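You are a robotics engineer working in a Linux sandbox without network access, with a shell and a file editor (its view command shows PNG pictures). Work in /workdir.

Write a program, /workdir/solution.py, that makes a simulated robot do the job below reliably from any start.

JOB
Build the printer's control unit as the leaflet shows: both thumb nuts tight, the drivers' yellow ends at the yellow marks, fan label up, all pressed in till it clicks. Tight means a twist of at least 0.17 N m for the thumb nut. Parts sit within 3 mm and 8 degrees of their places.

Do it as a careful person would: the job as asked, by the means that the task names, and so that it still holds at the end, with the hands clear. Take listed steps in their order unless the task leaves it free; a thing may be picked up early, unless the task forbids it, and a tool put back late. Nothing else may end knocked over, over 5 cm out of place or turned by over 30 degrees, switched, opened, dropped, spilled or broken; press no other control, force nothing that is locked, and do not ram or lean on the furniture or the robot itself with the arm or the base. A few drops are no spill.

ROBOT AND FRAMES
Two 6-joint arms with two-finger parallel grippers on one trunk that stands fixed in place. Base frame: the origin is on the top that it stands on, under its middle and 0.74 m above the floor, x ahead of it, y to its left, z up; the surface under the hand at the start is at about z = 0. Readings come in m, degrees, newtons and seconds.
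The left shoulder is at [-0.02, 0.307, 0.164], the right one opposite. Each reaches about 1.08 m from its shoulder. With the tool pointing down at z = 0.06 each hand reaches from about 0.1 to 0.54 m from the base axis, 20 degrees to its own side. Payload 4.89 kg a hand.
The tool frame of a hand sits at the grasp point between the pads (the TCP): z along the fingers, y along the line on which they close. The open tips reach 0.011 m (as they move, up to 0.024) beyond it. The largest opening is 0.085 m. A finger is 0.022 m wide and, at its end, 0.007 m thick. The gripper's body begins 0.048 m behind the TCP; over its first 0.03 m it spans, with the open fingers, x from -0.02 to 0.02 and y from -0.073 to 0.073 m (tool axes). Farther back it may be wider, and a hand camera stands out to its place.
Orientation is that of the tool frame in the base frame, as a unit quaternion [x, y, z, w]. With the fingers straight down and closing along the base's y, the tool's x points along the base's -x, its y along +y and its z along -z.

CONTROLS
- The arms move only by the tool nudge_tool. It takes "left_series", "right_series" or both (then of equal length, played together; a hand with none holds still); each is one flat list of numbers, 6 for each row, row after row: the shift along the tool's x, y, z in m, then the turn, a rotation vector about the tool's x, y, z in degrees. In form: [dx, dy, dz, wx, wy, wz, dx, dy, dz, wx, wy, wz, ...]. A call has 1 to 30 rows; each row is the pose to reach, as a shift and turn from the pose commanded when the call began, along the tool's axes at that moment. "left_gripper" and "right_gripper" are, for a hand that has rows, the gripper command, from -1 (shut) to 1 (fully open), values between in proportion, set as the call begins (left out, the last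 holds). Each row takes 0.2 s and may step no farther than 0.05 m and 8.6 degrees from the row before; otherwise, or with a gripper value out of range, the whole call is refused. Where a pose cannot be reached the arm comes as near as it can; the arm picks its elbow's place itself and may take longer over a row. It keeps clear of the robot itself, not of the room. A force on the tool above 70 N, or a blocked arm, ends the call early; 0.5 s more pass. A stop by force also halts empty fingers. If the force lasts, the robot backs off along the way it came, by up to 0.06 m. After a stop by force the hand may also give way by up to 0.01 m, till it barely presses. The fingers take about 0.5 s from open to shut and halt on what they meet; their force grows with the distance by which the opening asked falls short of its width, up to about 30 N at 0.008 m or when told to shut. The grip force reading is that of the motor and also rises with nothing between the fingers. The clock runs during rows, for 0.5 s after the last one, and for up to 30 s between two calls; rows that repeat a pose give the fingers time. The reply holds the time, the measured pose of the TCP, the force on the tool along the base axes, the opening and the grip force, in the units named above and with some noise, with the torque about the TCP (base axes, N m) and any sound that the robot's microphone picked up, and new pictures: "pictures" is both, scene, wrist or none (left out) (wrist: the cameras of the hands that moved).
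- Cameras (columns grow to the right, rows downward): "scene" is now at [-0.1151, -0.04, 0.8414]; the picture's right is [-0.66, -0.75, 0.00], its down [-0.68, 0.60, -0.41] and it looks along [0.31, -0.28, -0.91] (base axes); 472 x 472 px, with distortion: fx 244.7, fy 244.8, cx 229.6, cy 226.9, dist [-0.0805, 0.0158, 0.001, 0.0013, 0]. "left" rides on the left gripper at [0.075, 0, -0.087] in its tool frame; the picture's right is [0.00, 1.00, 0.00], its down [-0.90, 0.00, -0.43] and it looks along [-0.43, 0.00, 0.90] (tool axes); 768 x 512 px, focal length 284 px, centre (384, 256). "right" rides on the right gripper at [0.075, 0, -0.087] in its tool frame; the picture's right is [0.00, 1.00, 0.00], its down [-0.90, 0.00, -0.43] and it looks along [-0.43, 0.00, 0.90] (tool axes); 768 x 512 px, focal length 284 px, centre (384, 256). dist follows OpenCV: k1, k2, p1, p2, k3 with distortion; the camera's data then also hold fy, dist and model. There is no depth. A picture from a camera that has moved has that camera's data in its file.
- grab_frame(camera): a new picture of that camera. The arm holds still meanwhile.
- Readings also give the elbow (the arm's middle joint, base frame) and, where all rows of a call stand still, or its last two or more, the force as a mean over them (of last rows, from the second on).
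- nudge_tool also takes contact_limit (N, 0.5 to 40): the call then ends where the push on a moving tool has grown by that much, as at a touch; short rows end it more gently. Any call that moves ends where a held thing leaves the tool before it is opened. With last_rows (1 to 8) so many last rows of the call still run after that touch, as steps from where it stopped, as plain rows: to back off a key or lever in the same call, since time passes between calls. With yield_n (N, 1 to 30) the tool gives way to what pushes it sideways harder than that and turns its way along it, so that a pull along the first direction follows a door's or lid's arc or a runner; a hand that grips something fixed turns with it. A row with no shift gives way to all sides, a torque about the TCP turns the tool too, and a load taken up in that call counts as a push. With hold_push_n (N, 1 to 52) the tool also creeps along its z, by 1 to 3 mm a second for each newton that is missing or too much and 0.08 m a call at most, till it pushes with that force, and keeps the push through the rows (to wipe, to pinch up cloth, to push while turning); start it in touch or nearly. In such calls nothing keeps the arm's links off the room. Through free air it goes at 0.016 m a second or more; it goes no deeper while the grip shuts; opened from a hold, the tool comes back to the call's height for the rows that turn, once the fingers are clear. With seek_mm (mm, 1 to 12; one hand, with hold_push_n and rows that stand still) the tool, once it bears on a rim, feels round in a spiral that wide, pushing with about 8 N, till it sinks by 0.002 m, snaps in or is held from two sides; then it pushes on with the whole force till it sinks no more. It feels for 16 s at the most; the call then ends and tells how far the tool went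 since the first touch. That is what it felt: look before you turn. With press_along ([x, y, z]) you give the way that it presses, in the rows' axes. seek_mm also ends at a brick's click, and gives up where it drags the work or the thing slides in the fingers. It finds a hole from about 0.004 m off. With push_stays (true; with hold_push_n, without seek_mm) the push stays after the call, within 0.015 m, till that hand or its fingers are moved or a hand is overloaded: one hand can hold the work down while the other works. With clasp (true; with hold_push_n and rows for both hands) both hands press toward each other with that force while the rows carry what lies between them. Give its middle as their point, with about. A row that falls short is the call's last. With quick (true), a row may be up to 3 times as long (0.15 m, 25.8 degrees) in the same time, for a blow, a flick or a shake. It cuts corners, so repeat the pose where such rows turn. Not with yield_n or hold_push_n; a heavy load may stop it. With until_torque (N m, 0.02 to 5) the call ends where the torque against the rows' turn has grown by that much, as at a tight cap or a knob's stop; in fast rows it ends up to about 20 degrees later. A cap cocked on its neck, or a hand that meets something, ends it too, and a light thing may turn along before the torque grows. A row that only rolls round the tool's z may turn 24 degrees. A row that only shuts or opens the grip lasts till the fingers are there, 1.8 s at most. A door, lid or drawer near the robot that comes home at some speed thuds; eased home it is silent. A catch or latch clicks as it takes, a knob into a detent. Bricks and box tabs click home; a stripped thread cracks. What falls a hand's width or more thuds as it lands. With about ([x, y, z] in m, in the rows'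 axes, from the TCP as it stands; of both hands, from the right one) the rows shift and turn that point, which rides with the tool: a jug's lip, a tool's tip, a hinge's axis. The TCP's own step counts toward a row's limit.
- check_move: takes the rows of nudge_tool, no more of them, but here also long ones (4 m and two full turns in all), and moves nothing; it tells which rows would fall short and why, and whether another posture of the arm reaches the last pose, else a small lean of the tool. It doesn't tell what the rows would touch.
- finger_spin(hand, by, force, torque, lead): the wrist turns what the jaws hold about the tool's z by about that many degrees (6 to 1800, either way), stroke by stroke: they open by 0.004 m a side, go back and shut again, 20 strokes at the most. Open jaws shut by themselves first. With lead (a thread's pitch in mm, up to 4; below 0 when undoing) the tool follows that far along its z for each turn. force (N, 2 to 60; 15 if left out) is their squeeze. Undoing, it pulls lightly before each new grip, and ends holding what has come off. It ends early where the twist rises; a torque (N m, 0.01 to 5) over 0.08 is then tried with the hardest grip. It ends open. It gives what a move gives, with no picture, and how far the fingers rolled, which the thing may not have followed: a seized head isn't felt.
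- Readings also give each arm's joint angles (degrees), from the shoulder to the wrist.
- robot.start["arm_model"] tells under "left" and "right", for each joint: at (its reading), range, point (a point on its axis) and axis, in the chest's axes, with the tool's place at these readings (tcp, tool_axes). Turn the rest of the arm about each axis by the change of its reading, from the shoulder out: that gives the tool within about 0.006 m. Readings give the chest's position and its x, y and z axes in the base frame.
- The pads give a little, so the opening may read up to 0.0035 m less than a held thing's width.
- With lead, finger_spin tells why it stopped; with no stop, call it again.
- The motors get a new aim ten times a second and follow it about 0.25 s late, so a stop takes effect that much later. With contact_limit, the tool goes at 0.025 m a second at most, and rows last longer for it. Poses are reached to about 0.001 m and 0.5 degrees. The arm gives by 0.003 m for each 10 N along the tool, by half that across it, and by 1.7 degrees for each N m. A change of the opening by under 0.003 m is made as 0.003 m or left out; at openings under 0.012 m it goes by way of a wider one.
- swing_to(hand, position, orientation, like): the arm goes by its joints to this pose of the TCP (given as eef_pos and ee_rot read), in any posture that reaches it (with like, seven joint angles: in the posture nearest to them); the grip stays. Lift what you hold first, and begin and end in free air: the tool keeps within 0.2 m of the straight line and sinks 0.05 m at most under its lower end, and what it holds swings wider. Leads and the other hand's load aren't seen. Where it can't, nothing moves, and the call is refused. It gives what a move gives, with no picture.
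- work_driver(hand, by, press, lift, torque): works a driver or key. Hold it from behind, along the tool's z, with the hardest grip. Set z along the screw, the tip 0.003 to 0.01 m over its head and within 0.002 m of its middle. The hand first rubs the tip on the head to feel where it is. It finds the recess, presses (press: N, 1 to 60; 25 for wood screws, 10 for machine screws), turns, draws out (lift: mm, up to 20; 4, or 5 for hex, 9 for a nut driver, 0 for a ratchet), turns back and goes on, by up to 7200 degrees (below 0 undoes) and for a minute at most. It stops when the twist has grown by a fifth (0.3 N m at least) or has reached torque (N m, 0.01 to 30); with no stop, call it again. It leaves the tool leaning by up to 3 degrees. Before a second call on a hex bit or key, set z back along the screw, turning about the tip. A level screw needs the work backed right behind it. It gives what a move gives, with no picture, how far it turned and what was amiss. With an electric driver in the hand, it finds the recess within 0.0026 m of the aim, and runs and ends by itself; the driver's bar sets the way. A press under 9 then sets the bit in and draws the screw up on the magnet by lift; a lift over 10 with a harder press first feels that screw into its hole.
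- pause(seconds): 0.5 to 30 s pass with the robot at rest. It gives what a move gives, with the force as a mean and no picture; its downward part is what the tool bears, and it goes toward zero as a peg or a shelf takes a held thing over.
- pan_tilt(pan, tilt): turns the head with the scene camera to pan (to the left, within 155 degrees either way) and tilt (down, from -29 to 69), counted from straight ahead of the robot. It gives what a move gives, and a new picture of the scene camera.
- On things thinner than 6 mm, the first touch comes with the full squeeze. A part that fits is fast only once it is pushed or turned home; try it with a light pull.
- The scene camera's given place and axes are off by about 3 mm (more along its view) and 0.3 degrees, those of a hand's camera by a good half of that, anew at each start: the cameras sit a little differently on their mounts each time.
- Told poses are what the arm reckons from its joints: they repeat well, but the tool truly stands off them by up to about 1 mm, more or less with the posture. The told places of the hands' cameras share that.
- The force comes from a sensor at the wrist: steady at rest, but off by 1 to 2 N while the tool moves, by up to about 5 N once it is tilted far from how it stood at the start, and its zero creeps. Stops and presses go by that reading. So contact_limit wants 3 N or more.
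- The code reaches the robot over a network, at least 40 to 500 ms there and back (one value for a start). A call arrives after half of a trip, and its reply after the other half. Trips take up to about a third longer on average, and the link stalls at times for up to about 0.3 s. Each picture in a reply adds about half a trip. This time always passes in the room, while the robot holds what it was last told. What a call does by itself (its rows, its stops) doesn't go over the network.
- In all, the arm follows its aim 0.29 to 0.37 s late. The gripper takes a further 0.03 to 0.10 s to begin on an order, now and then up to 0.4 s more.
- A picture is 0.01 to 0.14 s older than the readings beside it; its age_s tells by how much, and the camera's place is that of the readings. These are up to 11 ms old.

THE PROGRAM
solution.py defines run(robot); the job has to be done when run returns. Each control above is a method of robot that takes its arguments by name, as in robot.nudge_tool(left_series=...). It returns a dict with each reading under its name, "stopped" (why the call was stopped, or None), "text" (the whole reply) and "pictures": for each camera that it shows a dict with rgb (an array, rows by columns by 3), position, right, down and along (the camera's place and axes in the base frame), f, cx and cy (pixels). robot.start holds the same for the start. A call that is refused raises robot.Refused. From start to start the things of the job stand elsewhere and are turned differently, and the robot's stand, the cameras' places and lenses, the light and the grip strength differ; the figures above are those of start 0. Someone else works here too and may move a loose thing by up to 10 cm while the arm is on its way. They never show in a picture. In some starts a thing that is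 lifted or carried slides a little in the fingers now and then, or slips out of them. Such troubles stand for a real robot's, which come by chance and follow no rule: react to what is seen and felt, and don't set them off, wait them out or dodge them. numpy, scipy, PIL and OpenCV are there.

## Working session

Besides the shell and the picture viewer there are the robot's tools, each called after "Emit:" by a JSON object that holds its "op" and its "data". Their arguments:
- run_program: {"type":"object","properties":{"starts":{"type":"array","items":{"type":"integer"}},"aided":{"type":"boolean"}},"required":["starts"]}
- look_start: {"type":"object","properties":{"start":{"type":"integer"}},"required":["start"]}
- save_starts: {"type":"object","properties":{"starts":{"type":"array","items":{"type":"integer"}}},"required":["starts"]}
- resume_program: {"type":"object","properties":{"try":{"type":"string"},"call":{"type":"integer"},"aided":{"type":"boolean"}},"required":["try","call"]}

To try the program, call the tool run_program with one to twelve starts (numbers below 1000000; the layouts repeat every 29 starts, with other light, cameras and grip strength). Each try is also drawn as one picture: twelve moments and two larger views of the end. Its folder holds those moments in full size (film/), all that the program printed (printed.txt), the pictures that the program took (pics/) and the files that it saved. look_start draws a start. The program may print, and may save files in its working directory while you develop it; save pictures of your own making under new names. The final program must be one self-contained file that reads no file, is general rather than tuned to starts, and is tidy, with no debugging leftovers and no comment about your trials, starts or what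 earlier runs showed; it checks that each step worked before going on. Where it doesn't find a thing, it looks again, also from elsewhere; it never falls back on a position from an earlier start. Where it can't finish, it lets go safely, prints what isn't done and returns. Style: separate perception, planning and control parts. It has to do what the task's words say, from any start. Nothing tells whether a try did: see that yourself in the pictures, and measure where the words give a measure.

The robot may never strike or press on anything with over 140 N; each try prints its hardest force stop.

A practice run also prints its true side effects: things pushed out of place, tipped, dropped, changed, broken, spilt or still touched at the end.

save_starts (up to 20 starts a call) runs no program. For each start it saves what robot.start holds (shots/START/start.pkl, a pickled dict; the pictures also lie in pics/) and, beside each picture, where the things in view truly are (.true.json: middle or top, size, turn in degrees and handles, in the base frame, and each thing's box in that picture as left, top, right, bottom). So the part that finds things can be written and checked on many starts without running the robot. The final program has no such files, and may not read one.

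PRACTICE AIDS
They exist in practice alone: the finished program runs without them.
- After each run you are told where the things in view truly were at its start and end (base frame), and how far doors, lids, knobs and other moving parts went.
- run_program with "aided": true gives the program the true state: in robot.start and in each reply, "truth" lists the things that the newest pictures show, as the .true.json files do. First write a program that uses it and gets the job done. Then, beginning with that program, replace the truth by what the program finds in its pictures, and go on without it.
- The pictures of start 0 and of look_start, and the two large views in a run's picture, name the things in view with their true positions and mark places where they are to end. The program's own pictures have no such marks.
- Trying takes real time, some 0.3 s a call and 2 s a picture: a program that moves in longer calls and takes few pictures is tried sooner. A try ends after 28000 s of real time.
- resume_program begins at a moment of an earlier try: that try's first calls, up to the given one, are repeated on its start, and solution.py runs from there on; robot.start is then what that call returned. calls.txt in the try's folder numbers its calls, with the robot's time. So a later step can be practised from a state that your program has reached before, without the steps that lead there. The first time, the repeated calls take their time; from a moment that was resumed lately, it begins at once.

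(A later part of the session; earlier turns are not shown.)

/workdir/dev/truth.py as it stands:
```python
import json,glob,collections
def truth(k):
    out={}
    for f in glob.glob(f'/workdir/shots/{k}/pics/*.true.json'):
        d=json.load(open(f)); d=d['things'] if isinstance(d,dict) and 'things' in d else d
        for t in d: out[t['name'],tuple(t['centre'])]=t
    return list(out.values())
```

```bash
cd /workdir && cat src/60*.py src/70*.py; cat dev/guard.py dev/dbg.py dev/x7.py dev/build.sh dev/lib.py
```

```text
# =============================================================================
# Control: moving the arms and reading their sensors
# =============================================================================

class Trouble(Exception):
    """A step didn't go as planned."""


def between(a, b, share):
    rotation = Rotation.from_rotvec(share * Rotation.from_matrix(a[:3, :3].T @ b[:3, :3]).as_rotvec())
    return pose(a[:3, 3] + share * (b[:3, 3] - a[:3, 3]), a[:3, :3] @ rotation.as_matrix())


def paced(path, stride, swing, eased=False):
    """Poses along a path (without its first one) that lie at most a stride and a swing apart."""
    marks = np.cumsum([0] + [max(distance(a, b) / stride, angle_between(a, b) / swing) + 1e-9
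                             for a, b in zip(path, path[1:])])
    count = int(marks[-1] * (1.34 if eased else 1)) + 1
    shares = np.arange(1, count + 1) / count
    if eased:
        shares = np.interp(shares, (0, 0.25, 0.75, 1), (0, 1 / 6, 5 / 6, 1))
    places = np.interp(shares * marks[-1], marks, np.arange(len(path)))
    firsts = np.minimum(places.astype(int), len(path) - 2)
    return [between(path[i], path[i + 1], place - i) for i, place in zip(firsts, places)]


class Arm:
    """One arm with its gripper and hand camera."""
    PARKED = {'left': (-8, -25, 115, 90, 90, 0), 'right': (-145, -10, 112, 102, 90, -60)}

    def __init__(self, robot, name):
        self.robot, self.name, self.other = robot, name, None
        self.chain = Chain(name, robot.start)
        self.park_joints = np.array(self.PARKED[name]) * DEG
        self.park_pose, self.parked = self.chain.tool(self.park_joints), np.vstack(self.chain.spheres(self.park_joints))
        self.read(robot.start)
        self.aim, self.heard = self.tool, []
        self.camera = HandCamera(Picture.from_reply(robot.start['pictures'][name]), self.tool, self.gap)

    def read(self, reply):
        rotation = Rotation.from_quat(reply[self.name + '_ee_rot']).as_matrix()
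        self.tool = pose(reply[self.name + '_eef_pos'], rotation)
        self.joints = np.delete(reply[self.name + '_joint angles'], 2) * DEG
        self.gap = reply[self.name + '_finger_gap']
        self.force = np.array(reply[self.name + '_ft_force'])
        self.reply = reply

    def call(self, control, **arguments):
        try:
            self.read(getattr(self.robot, control)(**arguments))
        except self.robot.Refused as refusal:
            raise Trouble(f'{control} was refused: {refusal}') from refusal
        self.heard.append(self.reply['text'])

    def spheres(self):
        return np.vstack(self.chain.spheres(self.joints))

    def is_parked(self):
        return np.abs(self.joints - self.park_joints).max() < 5 * DEG

    def follow(self, tools, gap=None, look=False, **options):
        """Send the tool through these poses; tells whether it went through all of them."""
        if gap is not None:
            options[self.name + '_gripper'] = float(np.clip(2 * gap / FULL_GAP - 1, -1, 1))
        while tools:
            moves = [inverse(self.aim) @ tool for tool in tools[:30]]
            moves = list(itertools.takewhile(lambda move: angle_between(move, np.eye(4)) < 160 * DEG, moves))
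            rows = [(*move[:3, 3], *Rotation.from_matrix(move[:3, :3]).as_rotvec(degrees=True)) for move in moves]
            goal, tools = tools[len(moves) - 1], tools[len(moves):]
            if look and not tools:
                options['pictures'] = 'wrist'
            self.call('nudge_tool', **{self.name + '_series': np.ravel(rows).tolist()}, **options)
            arrived = distance(goal, self.tool) < 2 * MM and angle_between(goal, self.tool) < 1 * DEG
            self.aim = between(goal, self.tool, 0.5) if arrived and not self.reply['stopped'] else self.tool
            if self.reply['stopped'] or distance(goal, self.tool) > 15 * MM:
                return False
        return True

    def line(self, goal, stride=20 * MM, **options):
        return self.follow(paced([self.aim, goal], stride, 5 * DEG) + [goal], **options)

    def fly(self, legs, **options):
        """Go quickly along several paths in turn, with a short halt at the end of each."""
        tools = []
        for leg in legs:
            if len(leg) > 2 or distance(*leg) > 1 * MM or angle_between(*leg) > 1 * DEG:
                tools += paced(leg, 70 * MM, 16 * DEG, eased=True) + leg[-1:]
        goal = legs[-1][-1]
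        if not self.follow(tools + [goal], quick=True, **options) or angle_between(goal, self.tool) > 4 * DEG:
            raise Trouble(f'the {self.name} arm did not get there ({self.reply["stopped"]})')

    def reach(self, goal, look=False):
        """Go over a nearby goal and then gently down to it."""
        drop = self.aim[2, 3] - goal[2, 3]
        self.line(shifted(goal, UP * drop)) if distance(shifted(goal, UP * drop), self.aim) > 3 * MM else None
        if not self.line(goal, stride=8 * MM, contact_limit=8, look=look):
            raise Trouble(f'the {self.name} hand met something ({self.reply["stopped"]})')

    def rise(self, height):
        self.line(shifted(self.aim, UP * height), stride=10 * MM)

    def grip(self, gap, **options):
        self.follow([self.aim], gap=gap, **options)

    def push(self, force, seek=0):
        """Press straight down; with seek (m), feel round for the hole first."""
        options = {'seek_mm': seek / MM} if seek else {}
        self.follow([self.aim] * 8, hold_push_n=force, press_along=(-self.aim[2, :3]).tolist(), **options)
        self.aim = self.tool

    def picture(self):
        """The newest picture of the hand camera; it is taken now unless the last move brought one."""
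        if self.name not in self.reply['pictures']:
            self.call('grab_frame', camera=self.name)
        spheres = np.vstack([*self.chain.spheres(self.joints)[:3], self.other.spheres()])
        picture = Picture.from_reply(self.reply['pictures'][self.name])
        return self.camera.corrected(picture, self.tool, self.gap, spheres + (0, 0, 0, 9 * MM))

    def travel(self, goal, terrain, load=None, gap=None, look=False):
        """Rise, cross over and come down at the goal. The load is points in the tool frame."""
        if not self.other.is_parked():
            self.other.cross(self.other.chain.tool(self.other.park_joints), terrain)
        self.cross(goal, terrain, load, gap, look)

    def can_travel(self, goal, terrain):
        return plan_route(self.chain, self.aim, goal, terrain, hand_points(FULL_GAP), self.other.parked) is not None

    def cross(self, goal, terrain, load=None, gap=None, look=False):
        points = hand_points(self.gap, load if gap is None else hand_points(gap))
        route = plan_route(self.chain, self.aim, goal, terrain, points, self.other.spheres())
        if route is None:
            raise Trouble(f'no way for the {self.name} arm')
        legs = [[self.aim, route[0]], route, [route[-1], goal]]
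        if gap is not None and gap > self.gap + 3 * MM and distance(self.aim, route[0]) > 2 * MM:
            self.fly(legs[:1])
            legs = legs[1:]
        self.fly(legs, gap=gap, look=look)


# =============================================================================
# Control: looking, picking, placing and fastening
# =============================================================================

def nearest_twin(kind, frame, other):
    return min((frame @ twin for twin in kind.twins), key=lambda twin: angle_between(twin, other))


class Hold:
    """A part in a hand; `frame` is its pose in the tool frame."""

    def __init__(self, arm, kind, frame, width):
        self.arm, self.kind, self.frame, self.width = arm, kind, frame, width

    def points(self):
        return apply(self.frame, edge_points(self.kind.shape, 12 * MM))

    def tool_for(self, place):
        return place @ inverse(self.frame)

    def place(self):
        return self.arm.tool @ self.frame

    def check(self):
        if not -4.5 * MM < self.arm.gap - self.width < 3 * MM or self.arm.gap < 1 * MM:
            raise Trouble(f'the {self.kind.name} is not in the fingers as it should be')

    def look(self):
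        """Measure how the part sits in the fingers; returns the picture without it."""
        self.check()
        picture = self.arm.picture()
        frame, likeness = fit_in_hand(self.kind, picture, self.arm.tool, self.frame)
        if likeness > 0.45:
            self.frame = frame
        return picture.without(self.kind.shape, self.place())

    def carry(self, place, terrain):
        """Bring the part over a place and take a picture there."""
        over = terrain.lifted(self.tool_for(place), hand_points(self.arm.gap, self.points()))
        self.arm.travel(over, terrain, load=self.points(), look=True)


class Cell:
    """Both arms at the table, with what is known of it."""
    SURVEY_OFFSETS = np.array([(0, 0, 0), (-35, 45, 0), (-15, -45, -20), (-55, 0, 20)]) * MM

    def __init__(self, robot):
        self.arms = left, right = Arm(robot, 'left'), Arm(robot, 'right')
        left.other, right.other = right, left
        self.scene, self.surveys = Scene(), 0
        for arm in self.arms:
            if arm.tool[0, 3] > 0.57:
                arm.line(shifted(arm.aim, (0.55 - arm.tool[0, 3], 0, 0.02)))

    def survey(self):
        """Look the whole table over, each time from other places."""
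        offset = self.SURVEY_OFFSETS[self.surveys % len(self.SURVEY_OFFSETS)]
        self.surveys += 1
        terrain, pictures = self.scene.terrain(), []
        for name, tool in SURVEY_VIEWS:
            arm = next(arm for arm in self.arms if arm.name == name)
            view = terrain.lifted(shifted(tool, offset), hand_points(FULL_GAP))
            if arm.can_travel(view, terrain):
                arm.travel(view, terrain, gap=FULL_GAP, look=True)
                pictures.append(arm.picture())
        if not self.scene.remap(pictures):
            raise Trouble('the chassis is not in sight')

    def look_at(self, point, reach, avoid=None):
        terrain = self.scene.terrain()
        for arm, tool in itertools.islice(views_of(point, reach, self.arms, terrain, avoid), 12):
            if arm.can_travel(tool, terrain):
                arm.travel(tool, terrain, gap=FULL_GAP, look=True)
                return arm.picture()
        raise Trouble('no camera gets a view')

    def examine(self, kind, guess):
        """Look closely at what may be a part, from a second side if in doubt; its pose or None."""
        centre, colourings = apply(guess, kind.shape.centre), []
        for _ in range(2):
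            avoid = colourings[0].picture.eye[:3, 3] if colourings else None
            colourings.append(self.scene.learn(self.look_at(centre, 0.14 + 0.55 * kind.shape.radius, avoid)))
            sighting = search(kind, colourings, centre * (1, 1, 0), 12 * MM)
            if is_convincing(sighting) or sighting.worth < 1:
                break
        return sighting.frame if is_convincing(sighting) else None

    def look_at_unit(self):
        """Fit the unit in a picture that shows the whole board."""
        picture = self.look_at(apply(self.scene.unit.frame @ BOARD_ON_CHASSIS, (0, 0, 0)), 0.2)
        if not self.scene.refit_unit(picture):
            raise Trouble('the chassis is not where it was')
        return picture

    def pick(self, thing, arm, grasp):
        """Take a part after a last look; None if it lies otherwise than was planned for."""
        kind, terrain, wide = thing.kind, self.scene.terrain(), min(grasp.width + 45 * MM, FULL_GAP)
        view = terrain.lifted(thing.frame @ grasp.frame @ pose((0, 0, -40 * MM)), hand_points(wide))
        arm.travel(view, terrain, gap=wide, look=True)
        sighting = search(kind, [self.scene.learn(arm.picture())], thing.centre * (1, 1, 0), 8 * MM)
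        if not is_convincing(sighting):
            raise Trouble(f'the {kind.name} is not where it was')
        planned, thing.frame = thing.frame, nearest_twin(kind, sighting.frame, thing.frame)
        if kind is NUT and thing.frame[2, 2] > 0.99:
            thing.frame[:3, :3] = planned[:3, :3]
        if distance(planned, thing.frame) > 5 * MM or angle_between(planned, thing.frame) > 8 * DEG:
            return None
        tool, gap = thing.frame @ grasp.frame, grasp.width + 2 * SIDE_ROOM
        arm.travel(terrain.lifted(tool, hand_points(wide)), terrain, gap=gap)
        arm.reach(tool)
        arm.grip(0)
        hold = Hold(arm, kind, inverse(arm.tool) @ thing.frame, grasp.width)
        hold.check()
        self.scene.loose.remove(thing)
        arm.rise(25 * MM)
        hold.check()
        return hold

    def set_down(self, hold, place):
        arm = hold.arm
        hold.carry(place, self.scene.terrain())
        self.scene.learn(hold.look())
        arm.reach(hold.tool_for(shifted(place, UP * 1.5 * MM)))
        arm.line(hold.tool_for(shifted(place, -UP * 1.5 * MM)), stride=0.5 * MM, contact_limit=3)
        arm.grip(hold.width + 2 * SIDE_ROOM)
        arm.rise(25 * MM)
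        self.scene.loose.append(Thing(hold.kind, place))

    def line_up(self, hold, step, twin):
        """Bring a part to just over its seat by what the hand camera sees of both."""
        scene = self.scene
        hold.carry(scene.seat(step) @ twin, scene.terrain())
        for height in (8 * MM, 2 * MM):
            if not scene.refit_unit(hold.look()):
                raise Trouble('the chassis is not where it was')
            goal = hold.tool_for(shifted(scene.seat(step) @ twin, UP * (step.kind.travel + height)))
            hold.arm.reach(goal, look=height > 5 * MM)

    def height_over_seat(self, hold, step):
        return hold.place()[2, 3] - self.scene.seat(step)[2, 3]


import time, pickle, sys, traceback
class Guard:
    def __init__(s,r,calls,wall):
        s.r=r; s.left=calls; s.t0=time.time(); s.wall=wall; s.start=r.start; s.Refused=r.Refused; s.n=0; s.truth=r.start.get('truth'); s.clock=0
        s.f=open('calls.log','w')
    def __getattr__(s,n):
        def f(**k):
            s.left-=1; s.n+=1
            if s.left<0 or time.time()-s.t0>s.wall: raise SystemError('guard')
            t=time.time(); o=getattr(s.r,n)(**k); s.clock=o.get('clock',s.clock)
            if o.get('truth'): s.truth=o['truth']
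            kk={a:(f'{len(b)//6} rows '+str(np.round(b[-6:],4).tolist()) if a.endswith('series') else b) for a,b in k.items()}
            s.f.write(f'#{s.n} {n} {kk} wall {time.time()-t:.1f} total {time.time()-s.t0:.0f}\n'+'\n'.join('    '+l for l in o['text'].split('\n') if 'joint' not in l and 'elbow' not in l and 'chest' not in l and 'head pan' not in l)+'\n'); s.f.flush()
            return o
        return f
LOG=open('log.txt','w')
def log(*a):
    print(*a,file=LOG); LOG.flush()
np.set_printoptions(precision=4,suppress=True,linewidth=170)
def pack(p): return ((p.rgb*255+.5).astype(np.uint8),p.eye,p.focal,p.centre,p.usable)
# development wrappers: tiles of fits and a log of what was decided
TILES=[]
def _u8(x): return (np.clip(x,0,1)*255).astype(np.uint8)
def tile(p,shape,frame,size=200,text='',margin=1.4):
    l,t,r,b=p.window(shape,frame,2,clip=False); h=min(int(max(r-l,b-t)*margin/2)+2,384); cu,cv=np.clip(((l+r)//2,(t+b)//2),0,(768,512))
    w=(cu-h,cv-h,cu+h,cv+h); f=max(1,int(np.ceil(size/(2*h))))
    M=np.array([[f,0,-w[0]*f+(f-1)/2],[0,f,-w[1]*f+(f-1)/2]],float)
    im=cv2.warpAffine(_u8(p.rgb**0.7),M,(2*h*f,2*h*f),flags=cv2.INTER_CUBIC)
    sh,_=p.draw(shape,frame,w,f); e=(sh!=np.roll(sh,1,0))|(sh!=np.roll(sh,1,1))
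    im[e]=(im[e]*0.5+np.array([255,0,255])*0.5).astype(np.uint8)
    im=cv2.resize(im,(size,size),interpolation=cv2.INTER_AREA)
    cv2.putText(im,text,(2,11),0,0.38,(255,255,0),1); return im
def keep(name,im):
    TILES.append(1); cv2.imwrite(f'T{G.n:04d}_{len(TILES):03d}_{name}.jpg',im[...,::-1],[cv2.IMWRITE_JPEG_QUALITY,93])
def rel(a,b):
    d=inverse(a)@b; return f'{np.round(d[:3,3]*1e3,1)} {np.round(Rotation.from_matrix(d[:3,:3]).as_rotvec(degrees=True),1)}'
def note(*a): log(f'[{G.n} {G.clock:.0f}s]',*a)
_search=search
def search(kind,colourings,place,reach,count=4):
    s=_search(kind,colourings,place,reach,count)
    if count!=2:
        t=f'{kind.name[:6]} L{s.likeness:.2f} A{s.agreement:.2f} B{s.bareness:.2f}'
        note('search',t,np.round(apply(s.frame,kind.shape.centre),4),np.round(s.frame[2,:3],2),round(yaw_of(s.frame)/DEG))
        keep('see',tile(colourings[-1].picture,kind.shape,s.frame,200,f'{G.n} '+t))
    return s
_fih=fit_in_hand
def fit_in_hand(kind,picture,tool,guess,*a):
    f,l=_fih(kind,picture,tool,guess,*a); note('inhand',kind.name,round(l,2),rel(np.eye(4),pose(f[:3,3]-guess[:3,3],f[:3,:3]@guess[:3,:3].T)))
    keep('hand',tile(picture,kind.shape,tool@f,200,f'{G.n} {l:.2f}')); return f,l
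_ru=Scene.refit_unit
def refit_unit(self,picture):
    before=self.unit.frame; t=time.time(); ok=_ru(self,picture)
    l=Overlay(picture,self.unit.kind.marks,self.unit.frame).likeness()
    note('unit',ok,round(l,2),rel(before@BOARD_ON_CHASSIS,self.unit.frame@BOARD_ON_CHASSIS),'z',round(self.unit.frame[2,3]*1e3,1),f'{time.time()-t:.1f}s')
    keep('unit',tile(picture,self.unit.kind.marks,self.unit.frame,600,f'{G.n} {l:.2f}',1.0)); return ok
Scene.refit_unit=refit_unit
def guard(robot,calls,wall):
    global G
    G=Guard(robot,calls,wall); return G
def truths(name): return [(t['centre'],t.get('turn'),{k:v for k,v in t.items() if k not in('name','centre','size','box','turn','handles')}) for t in G.truth if name in t['name']]
def fetch(cell,step):
    sc=cell.scene; kind=step.kind
    for attempt in range(6):
        things=[t for t in sc.loose if t.kind is kind]
        if things: thing=things[-1]
        else:
            for g in sc.candidates(kind)[:4]:
                sc.guesses[kind]=[x for x in sc.guesses[kind] if x is not g]
                f=cell.examine(kind,g.frame)
                if f is not None: thing=Thing(kind,f); sc.add(thing); break
            else: raise Trouble('not found')
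        t=time.time(); tr=next(TransferPlanner(cell.arms,sc.terrain(thing),kind,sc.seat(step)).transfers(thing.frame),None)
        if tr is None:
            dump(cell,step,thing); sc.loose.remove(thing); raise Trouble('no plan')
        note('plan',kind.name,tr.arm.name,tr.final,'short',round(tr.short*1e3,1),'lean',round(lean_of(thing.frame@tr.grasp.frame)/DEG),round(lean_of(tr.target@tr.grasp.frame)/DEG),'w',round(tr.grasp.width*1e3,1),'area',round(tr.grasp.area*1e6),f'{time.time()-t:.1f}s')
        try: hold=cell.pick(thing,tr.arm,tr.grasp)
        except Trouble as e:
            note('PICKFAIL',e,tr.arm.gap); tr.arm.grip(min(tr.grasp.width+0.01,FULL_GAP)); tr.arm.rise(0.04)
            if thing in sc.loose: sc.loose.remove(thing)
            cell.survey(); cell.look_at_unit(); continue
        if hold is None: continue
        note('gap',hold.arm.gap,'force',hold.arm.force)
        if tr.final: return hold,tr,inverse(sc.seat(step))@tr.target
        cell.set_down(hold,tr.target)
    raise Trouble('too many')
def dump(cell,step,thing):
    sc=cell.scene
    pickle.dump(dict(clutter=sc.clutter,unit=sc.unit.frame,done=len(sc.done),step=LEAFLET.index(step),thing=thing.frame,loose=[(t.kind.name,t.frame) for t in sc.loose if t is not thing],joints=[a.joints for a in cell.arms]),open(f'state{G.n}.pkl','wb'))
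def said(arm): return ' | '.join(l for l in arm.reply['text'].split('\n') if not l.startswith(('left_','right_','clock','chest','head')))[:400]
def run(robot):
    robot=guard(robot,700,2400)
    cell=Cell(robot); sc=cell.scene
    cell.survey(); cell.look_at_unit()
    for step in LEAFLET:
        note('=====',step.kind.name); kind=step.kind
        try:
            hold,tr,twin=fetch(cell,step); arm=hold.arm
            twin=nearest_twin(step.kind,twin,twin)
            cell.line_up(hold,step,twin)
            def st(tag): note(tag,rel(sc.seat(step)@twin,hold.place()),'F',arm.force,arm.gap,said(arm))
            st('lined')
            arm.line(hold.tool_for(shifted(sc.seat(step)@twin,UP*(tr.short-0.002))),stride=2*MM,contact_limit=5); st('down')
            if step.kind is NUT:
                for i in range(3):
                    arm.call('finger_spin',hand=arm.name,by=1800,lead=1.0,torque=0.22); st('spin'); arm.aim=arm.tool
                    if 'N m' in arm.reply['text'] or 'twist' in arm.reply['text']: break
            elif kind is BOARD: arm.push(8); st('push')
            elif tr.short==0 or cell.height_over_seat(hold,step)>kind.travel-1.5*MM:
                for force in (10,18,28,36):
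                    if any('click' in t for t in arm.heard[-1:]): break
                    arm.push(force,3*MM if cell.height_over_seat(hold,step)>kind.travel-1.5*MM else 0); st(f'push{force}')
            arm.grip(hold.width+2*RELEASE_ROOM); arm.rise(0.03); note('rose',said(arm))
            sc.tick_off(step)
            pic=cell.look_at_unit()
            f,l=fit_pose(step.kind.shape,[pic],sc.seat(step),freedoms(np.eye(3),(0.1,0.1,4),(0.1,0.1,0.1)),(2,1)); note('seated',round(l,2),rel(sc.seat(step),f))
            near=[t for t in G.truth if np.linalg.norm(np.array(t['centre'][:2])-sc.seat(step)[:2,3])<0.008]
            note([(t['name'],t['centre'],t['tilt'],t['foot_top_z']) for t in near],sc.seat(step)[:3,3])
        except Trouble as e:
            note('TROUBLE',e); log(traceback.format_exc())
            if kind is BOARD: return
            for a in cell.arms:
                if a.tool[2,3]<0.15:
                    a.grip(min(a.gap+0.006,FULL_GAP)); a.rise(0.05)
            if step not in sc.done: sc.done.append(step) if False else None
#!/bin/bash
# usage: build.sh [dev script]
cd /workdir
if [ -z "$1" ]; then cat src/*.py > solution.py; else cat src/*.py dev/guard.py dev/dbg.py "$1" > solution.py; fi
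python -c "import ast;ast.parse(open('/workdir/solution.py').read())"; wc -l solution.py
import sys,json,glob,time,pickle,os
sys.path.insert(0,'/workdir/dev')
import vw
from truth import truth
for _f in sorted(glob.glob('/workdir/src/*.py')): exec(compile(open(_f).read(),_f,'exec'))
np.set_printoptions(precision=3,suppress=True,linewidth=170)
def start(k): return pickle.load(open(f'/workdir/shots/{k}/start.pkl','rb'))
def unpack(t): return Picture(t[0].astype(np.float32)/255,t[1],t[2],t[3],t[4])
def data(path):
    D=[(tag,h,unpack(p),S,e) for tag,h,p,S,e in pickle.load(open(path,'rb'))]; B={'left':WhiteBalance(),'right':WhiteBalance()}
    for d in D: d[2].usable=d[2].usable&~d[2].behind(d[3]); d[2].balance=B[d[1]]; B[d[1]].learn(d[2])
    return D
def u8(x): return (np.clip(x,0,1)*255).astype(np.uint8)
CHASSIS=unit_kind([])
KINDS={k.name:k for k in (CHASSIS,BOARD,NUT,DRIVER,RADIO,RELAY,TERMINAL,RED_FUSE,BLUE_FUSE,BRIDGE,FAN)}
def tile(p,shape,frame,size=150,text='',margin=1.25,edges=True):
    l,t,r,b=p.window(shape,frame,2,clip=False); h=int(max(r-l,b-t)*margin/2)+2; cu,cv=(l+r)//2,(t+b)//2
    w=(cu-h,cv-h,cu+h,cv+h); f=max(1,int(np.ceil(size/(2*h))))
    M=np.array([[f,0,-w[0]*f+(f-1)/2],[0,f,-w[1]*f+(f-1)/2]],float)
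    im=cv2.warpAffine(u8(p.rgb**0.8),M,(2*h*f,2*h*f),flags=cv2.INTER_CUBIC)
    if edges:
        sh,_=p.draw(shape,frame,w,f); e=(sh!=np.roll(sh,1,0))|(sh!=np.roll(sh,1,1))
        im[e]=(im[e]*0.45+np.array([255,0,255])*0.55).astype(np.uint8)
    im=cv2.resize(im,(size,size),interpolation=cv2.INTER_AREA)
    cv2.putText(im,text,(2,10),0,0.35,(255,255,0),1); return im
def survey_data(k):
    D=[d for d in data(sorted(glob.glob(f'/workdir/runs/0[01][8923]_start{k}/data.pkl'))[-1]) if d[0]=='survey']; T={}
    for t in truth(k)+[t for d in D if isinstance(d[4],list) for t in d[4]]: T[t['name'],tuple(t['centre'])]=t
    return [d[2] for d in D],list(T.values())
TRUE_NAME={'board':'control board','thumb nut':'thumb nut','driver':'stepper driver','radio':'radio module','relay':'relay','terminal block':'terminal block','red fuse':'blade fuse','blue fuse':'blade fuse','fan bridge':'fan bridge','fan':'board fan'}
class FakeRobot:
    def __init__(s,k): s.start=start(k); s.Refused=Exception
def fake_arms(k):
    r=FakeRobot(k); a,b=Arm(r,'left'),Arm(r,'right'); a.other,b.other=b,a
    for x in (a,b): x.joints=x.park_joints; x.tool=x.aim=x.chain.tool(x.joints)
    return a,b
BASES=[np.array((0.06,0.42,0.164)),np.array((0.06,-0.42,0.164))]
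```

```bash
cd /workdir && ls runs | tail -30; cat dev/t44.out; cat dev/t44.py dev/t57.py dev/t54.py dev/t60.py
```

```text
009_start7
009_start8
009_start9
010_start1
010_start3
011_start0
011_start1
011_start2
011_start3
011_start4
011_start7
012_start11
012_start12
012_start13
012_start14
012_start15
012_start16
012_start17
012_start18
012_start19
012_start5
013_start20
013_start21
013_start22
013_start23
013_start24
013_start25
013_start26
013_start27
013_start28
4 9 True 2 85s fan 1/1 U2.4 
5 9 True 2 71s 
6 9 True 2 95s red fuse 1/1 U2.2  ; fan 1/1 U2.5 
7 9 True 2 69s driver 4/5 F1.6([ 0.16 -0.29]) F1.4([ 0.13 -0.06])  ; blue fuse 1/1 U2.2 
8 9 True 2 76s fan 1/1 U2.4 
9 9 True 1 97s fan bridge 0/1 F1.6([ 0.53 -0.72]) F1.4([ 0.2  -1.01])  ; fan 1/1 U2.3 
10 8 True 1 85s relay 1/1 F1.6([0.43 0.05]) T1.6  ; fan 1/1 U2.1 
11 9 True 2 76s 
12 9 True 2 89s 
exec(open('/workdir/dev/lib.py').read())
for k in map(int,sys.argv[1:]):
    P,T=survey_data(k); t0=time.time(); sc=Scene(BASES); ok=sc.remap(P); t1=time.time()-t0; out=[]; things=[(t.kind.name,t.frame) for t in sc.loose]
    free0=sc.survey.free.copy(); allc={}
    for kind in dict.fromkeys(KIT):
        if any(t.kind is kind for t in sc.loose): continue
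        C=sc.candidates(kind); s=''; n=0; allc[kind.name]=[(c.frame,c.likeness,c.agreement,c.bareness) for c in C]
        for c in C:
            ctr=apply(c.frame,kind.shape.centre); near=min(T,key=lambda t:np.linalg.norm(ctr[:2]-t['centre'][:2])); d=np.linalg.norm(ctr[:2]-near['centre'][:2])
            good=near['name']==TRUE_NAME[kind.name] and d<0.012
            if n<KIT.count(kind) and (good or (d>0.03 and c.worth>(1.6 if kind is DRIVER else 1.95))): n+=1; things.append((kind.name,c.frame)); s+=f'U{c.worth:.1f} ' if not good else '' if 'F' not in s else f'T{c.worth:.1f} '
            elif n<KIT.count(kind): s+=f'F{c.worth:.1f}({near["name"] if d<0.03 else np.round(ctr[:2],2)}) '
        if s or n<KIT.count(kind): out.append(f'{kind.name} {n}/{KIT.count(kind)} {s}')
    print(k,len(P),ok,len(sc.loose),f'{time.time()-t0:.0f}s',' ; '.join(out),flush=True)
    pickle.dump(dict(unit=sc.unit.frame,things=things,free=np.packbits(free0),seen=sc.survey.seen,wall=sc.survey.wall,truth=T,cands=allc),open(f'/workdir/dev/cache/{k}.pkl','wb'))
exec(open('/workdir/dev/t54.py').read())
def scene_of(k):
    S=pickle.load(open(f'/workdir/dev/cache/{k}.pkl','rb')); sc=Scene(BASES); sv=Survey.__new__(Survey)
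    sv.free=np.unpackbits(S['free'])[:len(LEVELS)*MAP_SHAPE[0]*MAP_SHAPE[1]].reshape(len(LEVELS),*MAP_SHAPE)>0; sv.seen=S['seen']; sv.wall=S['wall']
    things=[]
    for n,f in S['things']:
        kind=KINDS[n]; f=f.copy()
        if kind is NUT: f=flat_pose(*apply(f,NUT.shape.centre)[:2],0,0.1)
        things.append(Thing(kind,f)); sv.free|=footprint(kind.shape,f,14*MM)
    sc.survey=sv; sc.clutter=sv.heights(); sc.unit=Thing(CHASSIS,S['unit']); sc.loose=things
    return sc
if sys.argv[1]!='x':
 for k in map(int,sys.argv[1:]):
  sc=scene_of(k); arms=fake_arms(k); out=[]; t0=time.time()
  for i,step in enumerate(LEAFLET):
    ths=[t for t in sc.loose if t.kind is step.kind]
    if not ths: out.append('-'); sc.tick_off(step); continue
    th=ths[0]; s=''; t=time.time(); f0=th.frame.copy()
    for j in range(5):
        tr=TransferPlanner(arms,sc,th,sc.seat(step)).next_transfer()
        if tr is None: s+=f'NONE({step.kind.name} {f0[:2,3].round(3)} {f0[2,:3].round(1)})'; break
        s+=('R' if tr.grasp.rough else '')+tr.arm.name[0]
        if tr.final:
            tool=tr.target@tr.grasp.frame; l=round(lean_of(tool)/DEG); sh=max(-sc.terrain(th).room_at_work(tool,tr.grasp.width+2*RELEASE_ROOM),0)
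            s+=(str(l) if l>3 else '')+(f's{sh*1e3:.0f}' if sh>0 else ''); break
        th.frame=tr.target
    else: s+='LOOP'
    out.append(s+(f'[{time.time()-t:.0f}s]' if time.time()-t>15 else '')); sc.loose.remove(th); sc.tick_off(step)
  print(k,' '.join(out),f'{time.time()-t0:.0f}s',flush=True)
__name__='x'; exec(open('/workdir/dev/t50.py').read())
def why(T,a,tool,gap):
    low,high=(a.chain.solve(shifted(tool,UP*l),6*DEG) for l in (0,0.07))
    if low is None or high is None: return 'ik'
    sp=a.chain.spheres(low); pads,body=gripper_points(round(gap/MM)); f,b=T.room(apply(tool,pads),'fingers'),T.room(apply(tool,body),'body')
    return f'f{f*1e3:.1f}' if f<0.0003 else f'b{b*1e3:.1f}' if b<0.0025 else 'links' if T.room_for_links(sp)<0 else 'robot' if not clear_of_robot(sp,a.other.parked) else 'OK'
if len(sys.argv)>1 and sys.argv[1]=='go':
  arms,sc,step,f=load('/workdir/runs/011_start0/state27.pkl'); T=sc.terrain(); print(sc.seat(step)[:3,3],len(sc.done))
  gs=grasps_between(NUT,table_floor(NUT,f),((0,0,1),NUT.fit.floor)); print(len(gs),[ (g.frame[:3,3]*1e3).round(1) for g in gs[:1]])
  print([why(T,arms[1],sc.seat(step)@tw@gs[0].frame,gs[0].width+0.005) for tw in NUT.twins])
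  for path in ('0/state363','0/state47','1/state124','7/state12'):
    arms,sc,step,f=load(f'/workdir/runs/011_start{path}.pkl'); T=sc.terrain(); kind=step.kind; print(path,kind.name,f[:3,3])
    for g in grasps_between(kind,table_floor(kind,f),table_floor(kind,f)):
        tool=f@g.frame; print('  ',round(g.width*1e3),round(lean_of(tool)/DEG),tool[:3,2].round(1),tool[:3,0].round(1),[why(T,a,tool,g.width+0.008) for a in arms])
exec(open('/workdir/dev/lib.py').read())
c=np.array([0.353,0.131,0.006]); best=[]
for j in glob.glob('/workdir/runs/011_start1/pics/*_[lr]*.json'):
    d=json.load(open(j))
    if 'position' not in d: continue
    v=c-d['position']; dist=np.linalg.norm(v)
    if v@np.array(d['along'])/dist>0.7 and dist<0.26 and v@np.array(d['down'])/dist<0.1: best.append((dist,j,d))
P=[]
for dist,j,d in sorted(best,key=lambda b:b[0])[:6]:
    d['rgb']=cv2.imread(j[:-5]+'.png')[...,::-1]; P.append(Picture.from_reply(d)); print(round(dist,2),j[-16:],unit(c-d['position']))
def model(p):
    pieces=block('steel',0,0,72,40,0,p[0])
    for s in (-1,1): pieces+=socket('steel holder',s*p[1],0,p[2],p[3],p[0],12,p[4])+block('black',s*p[1],0,p[5],p[6],p[0],9)
    return Shape(pieces)
p=np.array([4,20,9,23,2,2.5,16.]); tw=freedoms(np.eye(3),(8,8,1),(0,0,12))
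F=[fit_pose(model(p),[q],flat_pose(c[0],c[1],0,-np.pi/2),tw,(2,1))[0] for q in P]
def score(p): sh=model(p); return np.mean([Overlay(q,sh,f).likeness() for q,f in zip(P,F)])
for stp in (1,0.6,0.3,0.15):
    s0=score(p)
    for i in list(range(len(p)))*2:
        for d in (stp,-stp):
            q=p.copy(); q[i]+=d; s=score(q)
            if s>s0: p,s0=q,s
    F=[fit_pose(model(p),[q],f,tw,(1,))[0] for q,f in zip(P,F)]; print(p,s0)
print([f[:3,3] for f in F])
vw.save('a',np.hstack([tile(q,model(p),f,300,'',1.0) for q,f in zip(P[:5],F)]))
q=P[0]; q.balance=WhiteBalance(); q.balance.learn(q); C=Colouring(q); print(C.match(model(p),F[0]))
```

```bash
cd /workdir && d=$(ls -d runs/*_start1 | tail -3); echo $d; for x in $d; do ls $x | head -8; done; grep -h "stopped\|heard\|seek\|felt" runs/01*_start*/calls.log | cut -c1-260 | sed 's/[-0-9.]\+/N/g' | sort | uniq -c | sort -rn | head -40
```

```text
runs/008_start1 runs/010_start1 runs/011_start1
calls.log
calls.txt
data.pkl
film
film.png
log.txt
pics
printed.txt
calls.log
film
film.png
log.txt
pics
printed.txt
solution.py
T0013_001_unit.jpg
T0015_002_see.jpg
T0020_003_hand.jpg
T0020_004_unit.jpg
T0021_005_hand.jpg
T0021_006_unit.jpg
T0027_007_unit.jpg
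T0028_008_see.jpg
     40     stopped in row N (right hand): the force on the tool changed by as much as was asked; the commanded pose now lies on the row's line, as far along as the tool got
     14     stopped in row N (left hand): the force on the tool changed by as much as was asked; the commanded pose now lies on the row's line, as far along as the tool got
     14     heard: snap
      5 #N nudge_tool {'right_series': 'N rows [N, N, N, N, N, N]', 'hold_push_n': N, 'press_along': [N, N, N], 'seek_mm': N} wall N total N
      5 #N nudge_tool {'left_series': 'N rows [N, N, N, N, N, N]', 'hold_push_n': N, 'press_along': [N, N, N], 'seek_mm': N} wall N total N
      4     stopped: the jaws are shut, and hold nothing
      4     stopped in row N (right hand): it sank and bears again, or is held from two sides; the commanded pose is now the measured one
      3     stopped in row N (left hand): it sank and bears again, or is held from two sides; the commanded pose is now the measured one
      2     stopped: the twist at the wrist rose to the torque asked for
      2     stopped: the grip shut on nothing
      1     stopped in row N (right hand): the held thing left the tool; the commanded pose is now the measured one
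      1     stopped in row N (left hand): the held thing left the tool; the commanded pose is now the measured one
      1     heard: pop
```

```bash
cd /workdir && grep -B3 -A22 -m2 "seek_mm" runs/011_start1/calls.log | cut -c1-330; grep -h -B14 -A3 "heard: pop" runs/01*_start*/calls.log | cut -c1-300; grep -h -A12 "finger_spin" runs/011_start1/calls.log | cut -c1-300 | head -70
```

```text
    right_finger_gap: 0.012
    right_grasp_force: 36.9
    stopped in row 3 (right hand): the force on the tool changed by as much as was asked; the commanded pose now lies on the row's line, as far along as the tool got
#86 nudge_tool {'right_series': '8 rows [0.0, 0.0, 0.0, 0.0, 0.0, 0.0]', 'hold_push_n': 10, 'press_along': [-0.4405870017613251, 0.0034507183668331456, 0.897703284176748], 'seek_mm': 3.0} wall 23.1 total 517
    clock: 420.4
    left_eef_pos: [0.3876, 0.3308, 0.3072]
    left_ee_rot: [-0.07, 0.998, 0.0, -0.001]
    left_ft_force: [0.2, -0.8, -0.1]
    left_mean force: [-0.1, -0.92, 0.02]
    left_torque: [0.12, 0.03, 0.0]
    left_finger_gap: 0.0852
    left_grasp_force: 0.0
    right_eef_pos: [0.2274, -0.1909, 0.056]
    right_ee_rot: [0.057, 0.973, 0.007, -0.222]
    right_ft_force: [0.0, -0.4, 0.3]
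    right_mean force: [0.68, -1.13, 6.66]
    right_torque: [0.01, 0.16, -0.05]
    right_finger_gap: 0.012
    right_grasp_force: 36.5
    the right tool went since the first touch: [-0.0006, 0.0013, -0.0032]
    stopped in row 8 (right hand): it sank and bears again, or is held from two sides; the commanded pose is now the measured one
#87 nudge_tool {'right_series': '8 rows [0.0, 0.0, 0.0, 0.0, 0.0, 0.0]', 'hold_push_n': 18, 'press_along': [-0.43310841169565834, 0.011694057205414535, 0.9012659722548838]} wall 4.6 total 522
    clock: 422.9
    left_eef_pos: [0.3876, 0.3308, 0.3072]
    left_ee_rot: [-0.07, 0.998, 0.0, -0.001]
    left_ft_force: [-0.2, -1.0, -0.2]
--
    right_finger_gap: 0.0852
    right_grasp_force: 0.1
    stopped in row 5 (left hand): the force on the tool changed by as much as was asked; the commanded pose now lies on the row's line, as far along as the tool got
#291 nudge_tool {'left_series': '8 rows [0.0, 0.0, 0.0, 0.0, 0.0, 0.0]', 'hold_push_n': 10, 'press_along': [0.47936784723708126, -0.0035515098916349547, 0.8776068902491456], 'seek_mm': 3.0} wall 32.0 total 1749
    clock: 1361.7
    left_eef_pos: [0.2398, -0.1823, 0.0552]
    left_ee_rot: [0.053, 0.964, -0.01, 0.262]
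    left_ft_force: [9.0, 1.6, 9.0]
    left_mean force: [-1.25, 0.65, 8.23]
    left_torque: [0.18, -0.44, 0.05]
    left_finger_gap: 0.0197
    left_grasp_force: 36.9
    right_eef_pos: [0.1598, -0.8327, 0.3174]
    right_ee_rot: [0.46, 0.888, 0.0, 0.0]
    right_ft_force: [0.5, -0.3, -1.2]
    right_mean force: [0.19, -0.4, -1.28]
    right_torque: [0.07, 0.06, 0.05]
    right_finger_gap: 0.0852
    right_grasp_force: 0.1
    the left tool went since the first touch: [-0.0042, -0.0003, -0.0021]
#292 nudge_tool {'left_series': '8 rows [0.0, 0.0, 0.0, 0.0, 0.0, 0.0]', 'hold_push_n': 18, 'press_along': [0.5057666041530741, -0.008484796407849736, 0.8626286282945781]} wall 3.3 total 1753
    clock: 1364.1
    left_eef_pos: [0.2394, -0.1823, 0.0512]
    left_ee_rot: [0.053, 0.963, -0.009, 0.263]
    left_ft_force: [8.3, 4.3, 13.6]
    left_mean force: [8.41, 4.3, 14.44]
    left_eef_pos: [0.3877, 0.3312, 0.3064]
    left_ee_rot: [-0.071, 0.997, -0.001, 0.002]
    left_ft_force: [0.4, -0.5, 0.2]
    left_mean force: [0.23, -0.42, 0.16]
    left_torque: [0.09, 0.03, -0.01]
    left_finger_gap: 0.0651
    left_grasp_force: 0.0
    right_eef_pos: [0.2718, -0.4056, 0.0515]
    right_ee_rot: [0.655, 0.648, -0.275, 0.274]
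    right_ft_force: [-0.1, 1.8, -0.8]
    right_mean force: [-0.05, 1.76, -0.38]
    right_torque: [-0.24, -0.01, 0.01]
    right_finger_gap: 0.0181
    right_grasp_force: 0.0
    heard: pop
#346 nudge_tool {'right_series': '5 rows [-0.0215, 0.0001, -0.021, 0.0, 0.0, 0.0]'} wall 1.2 total 1916
    clock: 1459.6
    left_eef_pos: [0.3877, 0.3312, 0.3064]
#39 finger_spin {'hand': 'left', 'by': 1800, 'lead': 1.0, 'torque': 0.22} wall 64.2 total 189
    clock: 181.2
    left_eef_pos: [0.2969, -0.2153, 0.051]
    left_ee_rot: [0.972, -0.233, -0.019, -0.001]
    left_ft_force: [0.6, -0.9, 0.1]
    left_mean force: [0.23, -1.09, 0.14]
    left_torque: [0.14, 0.07, 0.0]
    left_finger_gap: 0.0343
    left_grasp_force: 0.1
    right_eef_pos: [0.1582, -0.8326, 0.3173]
    right_ee_rot: [0.463, 0.887, 0.002, 0.001]
    right_ft_force: [0.9, -0.1, -0.5]
    right_mean force: [0.57, -0.07, -0.52]
--
#40 finger_spin {'hand': 'left', 'by': 1800, 'lead': 1.0, 'torque': 0.22} wall 93.7 total 283
    clock: 241.8
    left_eef_pos: [0.2964, -0.215, 0.0482]
    left_ee_rot: [0.973, -0.23, -0.015, 0.0]
    left_ft_force: [-1.0, -0.6, 0.3]
    left_mean force: [-0.72, -0.64, 0.4]
    left_torque: [0.09, -0.14, 0.0]
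    left_finger_gap: 0.0343
    left_grasp_force: 0.1
    right_eef_pos: [0.1582, -0.8326, 0.3173]
    right_ee_rot: [0.463, 0.887, 0.002, 0.001]
    right_ft_force: [0.7, -0.2, -0.3]
    right_mean force: [0.6, -0.21, -0.5]
--
#41 finger_spin {'hand': 'left', 'by': 1800, 'lead': 1.0, 'torque': 0.22} wall 45.2 total 328
    clock: 273.8
    left_eef_pos: [0.2964, -0.2154, 0.0484]
    left_ee_rot: [0.317, 0.948, 0.002, -0.018]
    left_ft_force: [-0.2, -0.8, 0.9]
    left_mean force: [-0.3, -0.74, 0.85]
    left_torque: [0.1, -0.05, 0.01]
    left_finger_gap: 0.0343
    left_grasp_force: 0.1
    right_eef_pos: [0.1582, -0.8326, 0.3173]
    right_ee_rot: [0.463, 0.887, 0.002, 0.001]
    right_ft_force: [0.8, -0.3, -0.4]
    right_mean force: [0.74, -0.34, -0.55]
--
#56 finger_spin {'hand': 'left', 'by': 1800, 'lead': 1.0, 'torque': 0.22} wall 19.2 total 386
    clock: 327.0
    left_eef_pos: [0.2284, -0.0431, 0.0518]
    left_ee_rot: [0.233, 0.972, -0.004, -0.023]
    left_ft_force: [0.5, -0.3, 0.8]
    left_mean force: [0.6, -0.04, 1.0]
    left_torque: [0.05, 0.05, 0.03]
    left_finger_gap: 0.0
    left_grasp_force: 29.2
    right_eef_pos: [0.1582, -0.8326, 0.3173]
    right_ee_rot: [0.463, 0.887, 0.002, 0.001]
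    right_ft_force: [0.8, -0.3, -0.7]
    right_mean force: [0.82, -0.36, -0.5]
--
#57 finger_spin {'hand': 'left', 'by': 1800, 'lead': 1.0, 'torque': 0.22} wall 3.6 total 389
    clock: 329.4
    left_eef_pos: [0.2284, -0.0431, 0.0518]
    left_ee_rot: [0.233, 0.972, -0.004, -0.023]
    left_ft_force: [0.3, 0.0, 0.6]
    left_mean force: [0.48, -0.2, 0.66]
    left_torque: [-0.02, 0.04, 0.01]
    left_finger_gap: 0.0
    left_grasp_force: 29.2
    right_eef_pos: [0.1582, -0.8326, 0.3173]
    right_ee_rot: [0.463, 0.887, 0.002, 0.001]
    right_ft_force: [0.9, -0.4, -0.6]
    right_mean force: [0.84, -0.41, -0.48]
--
```

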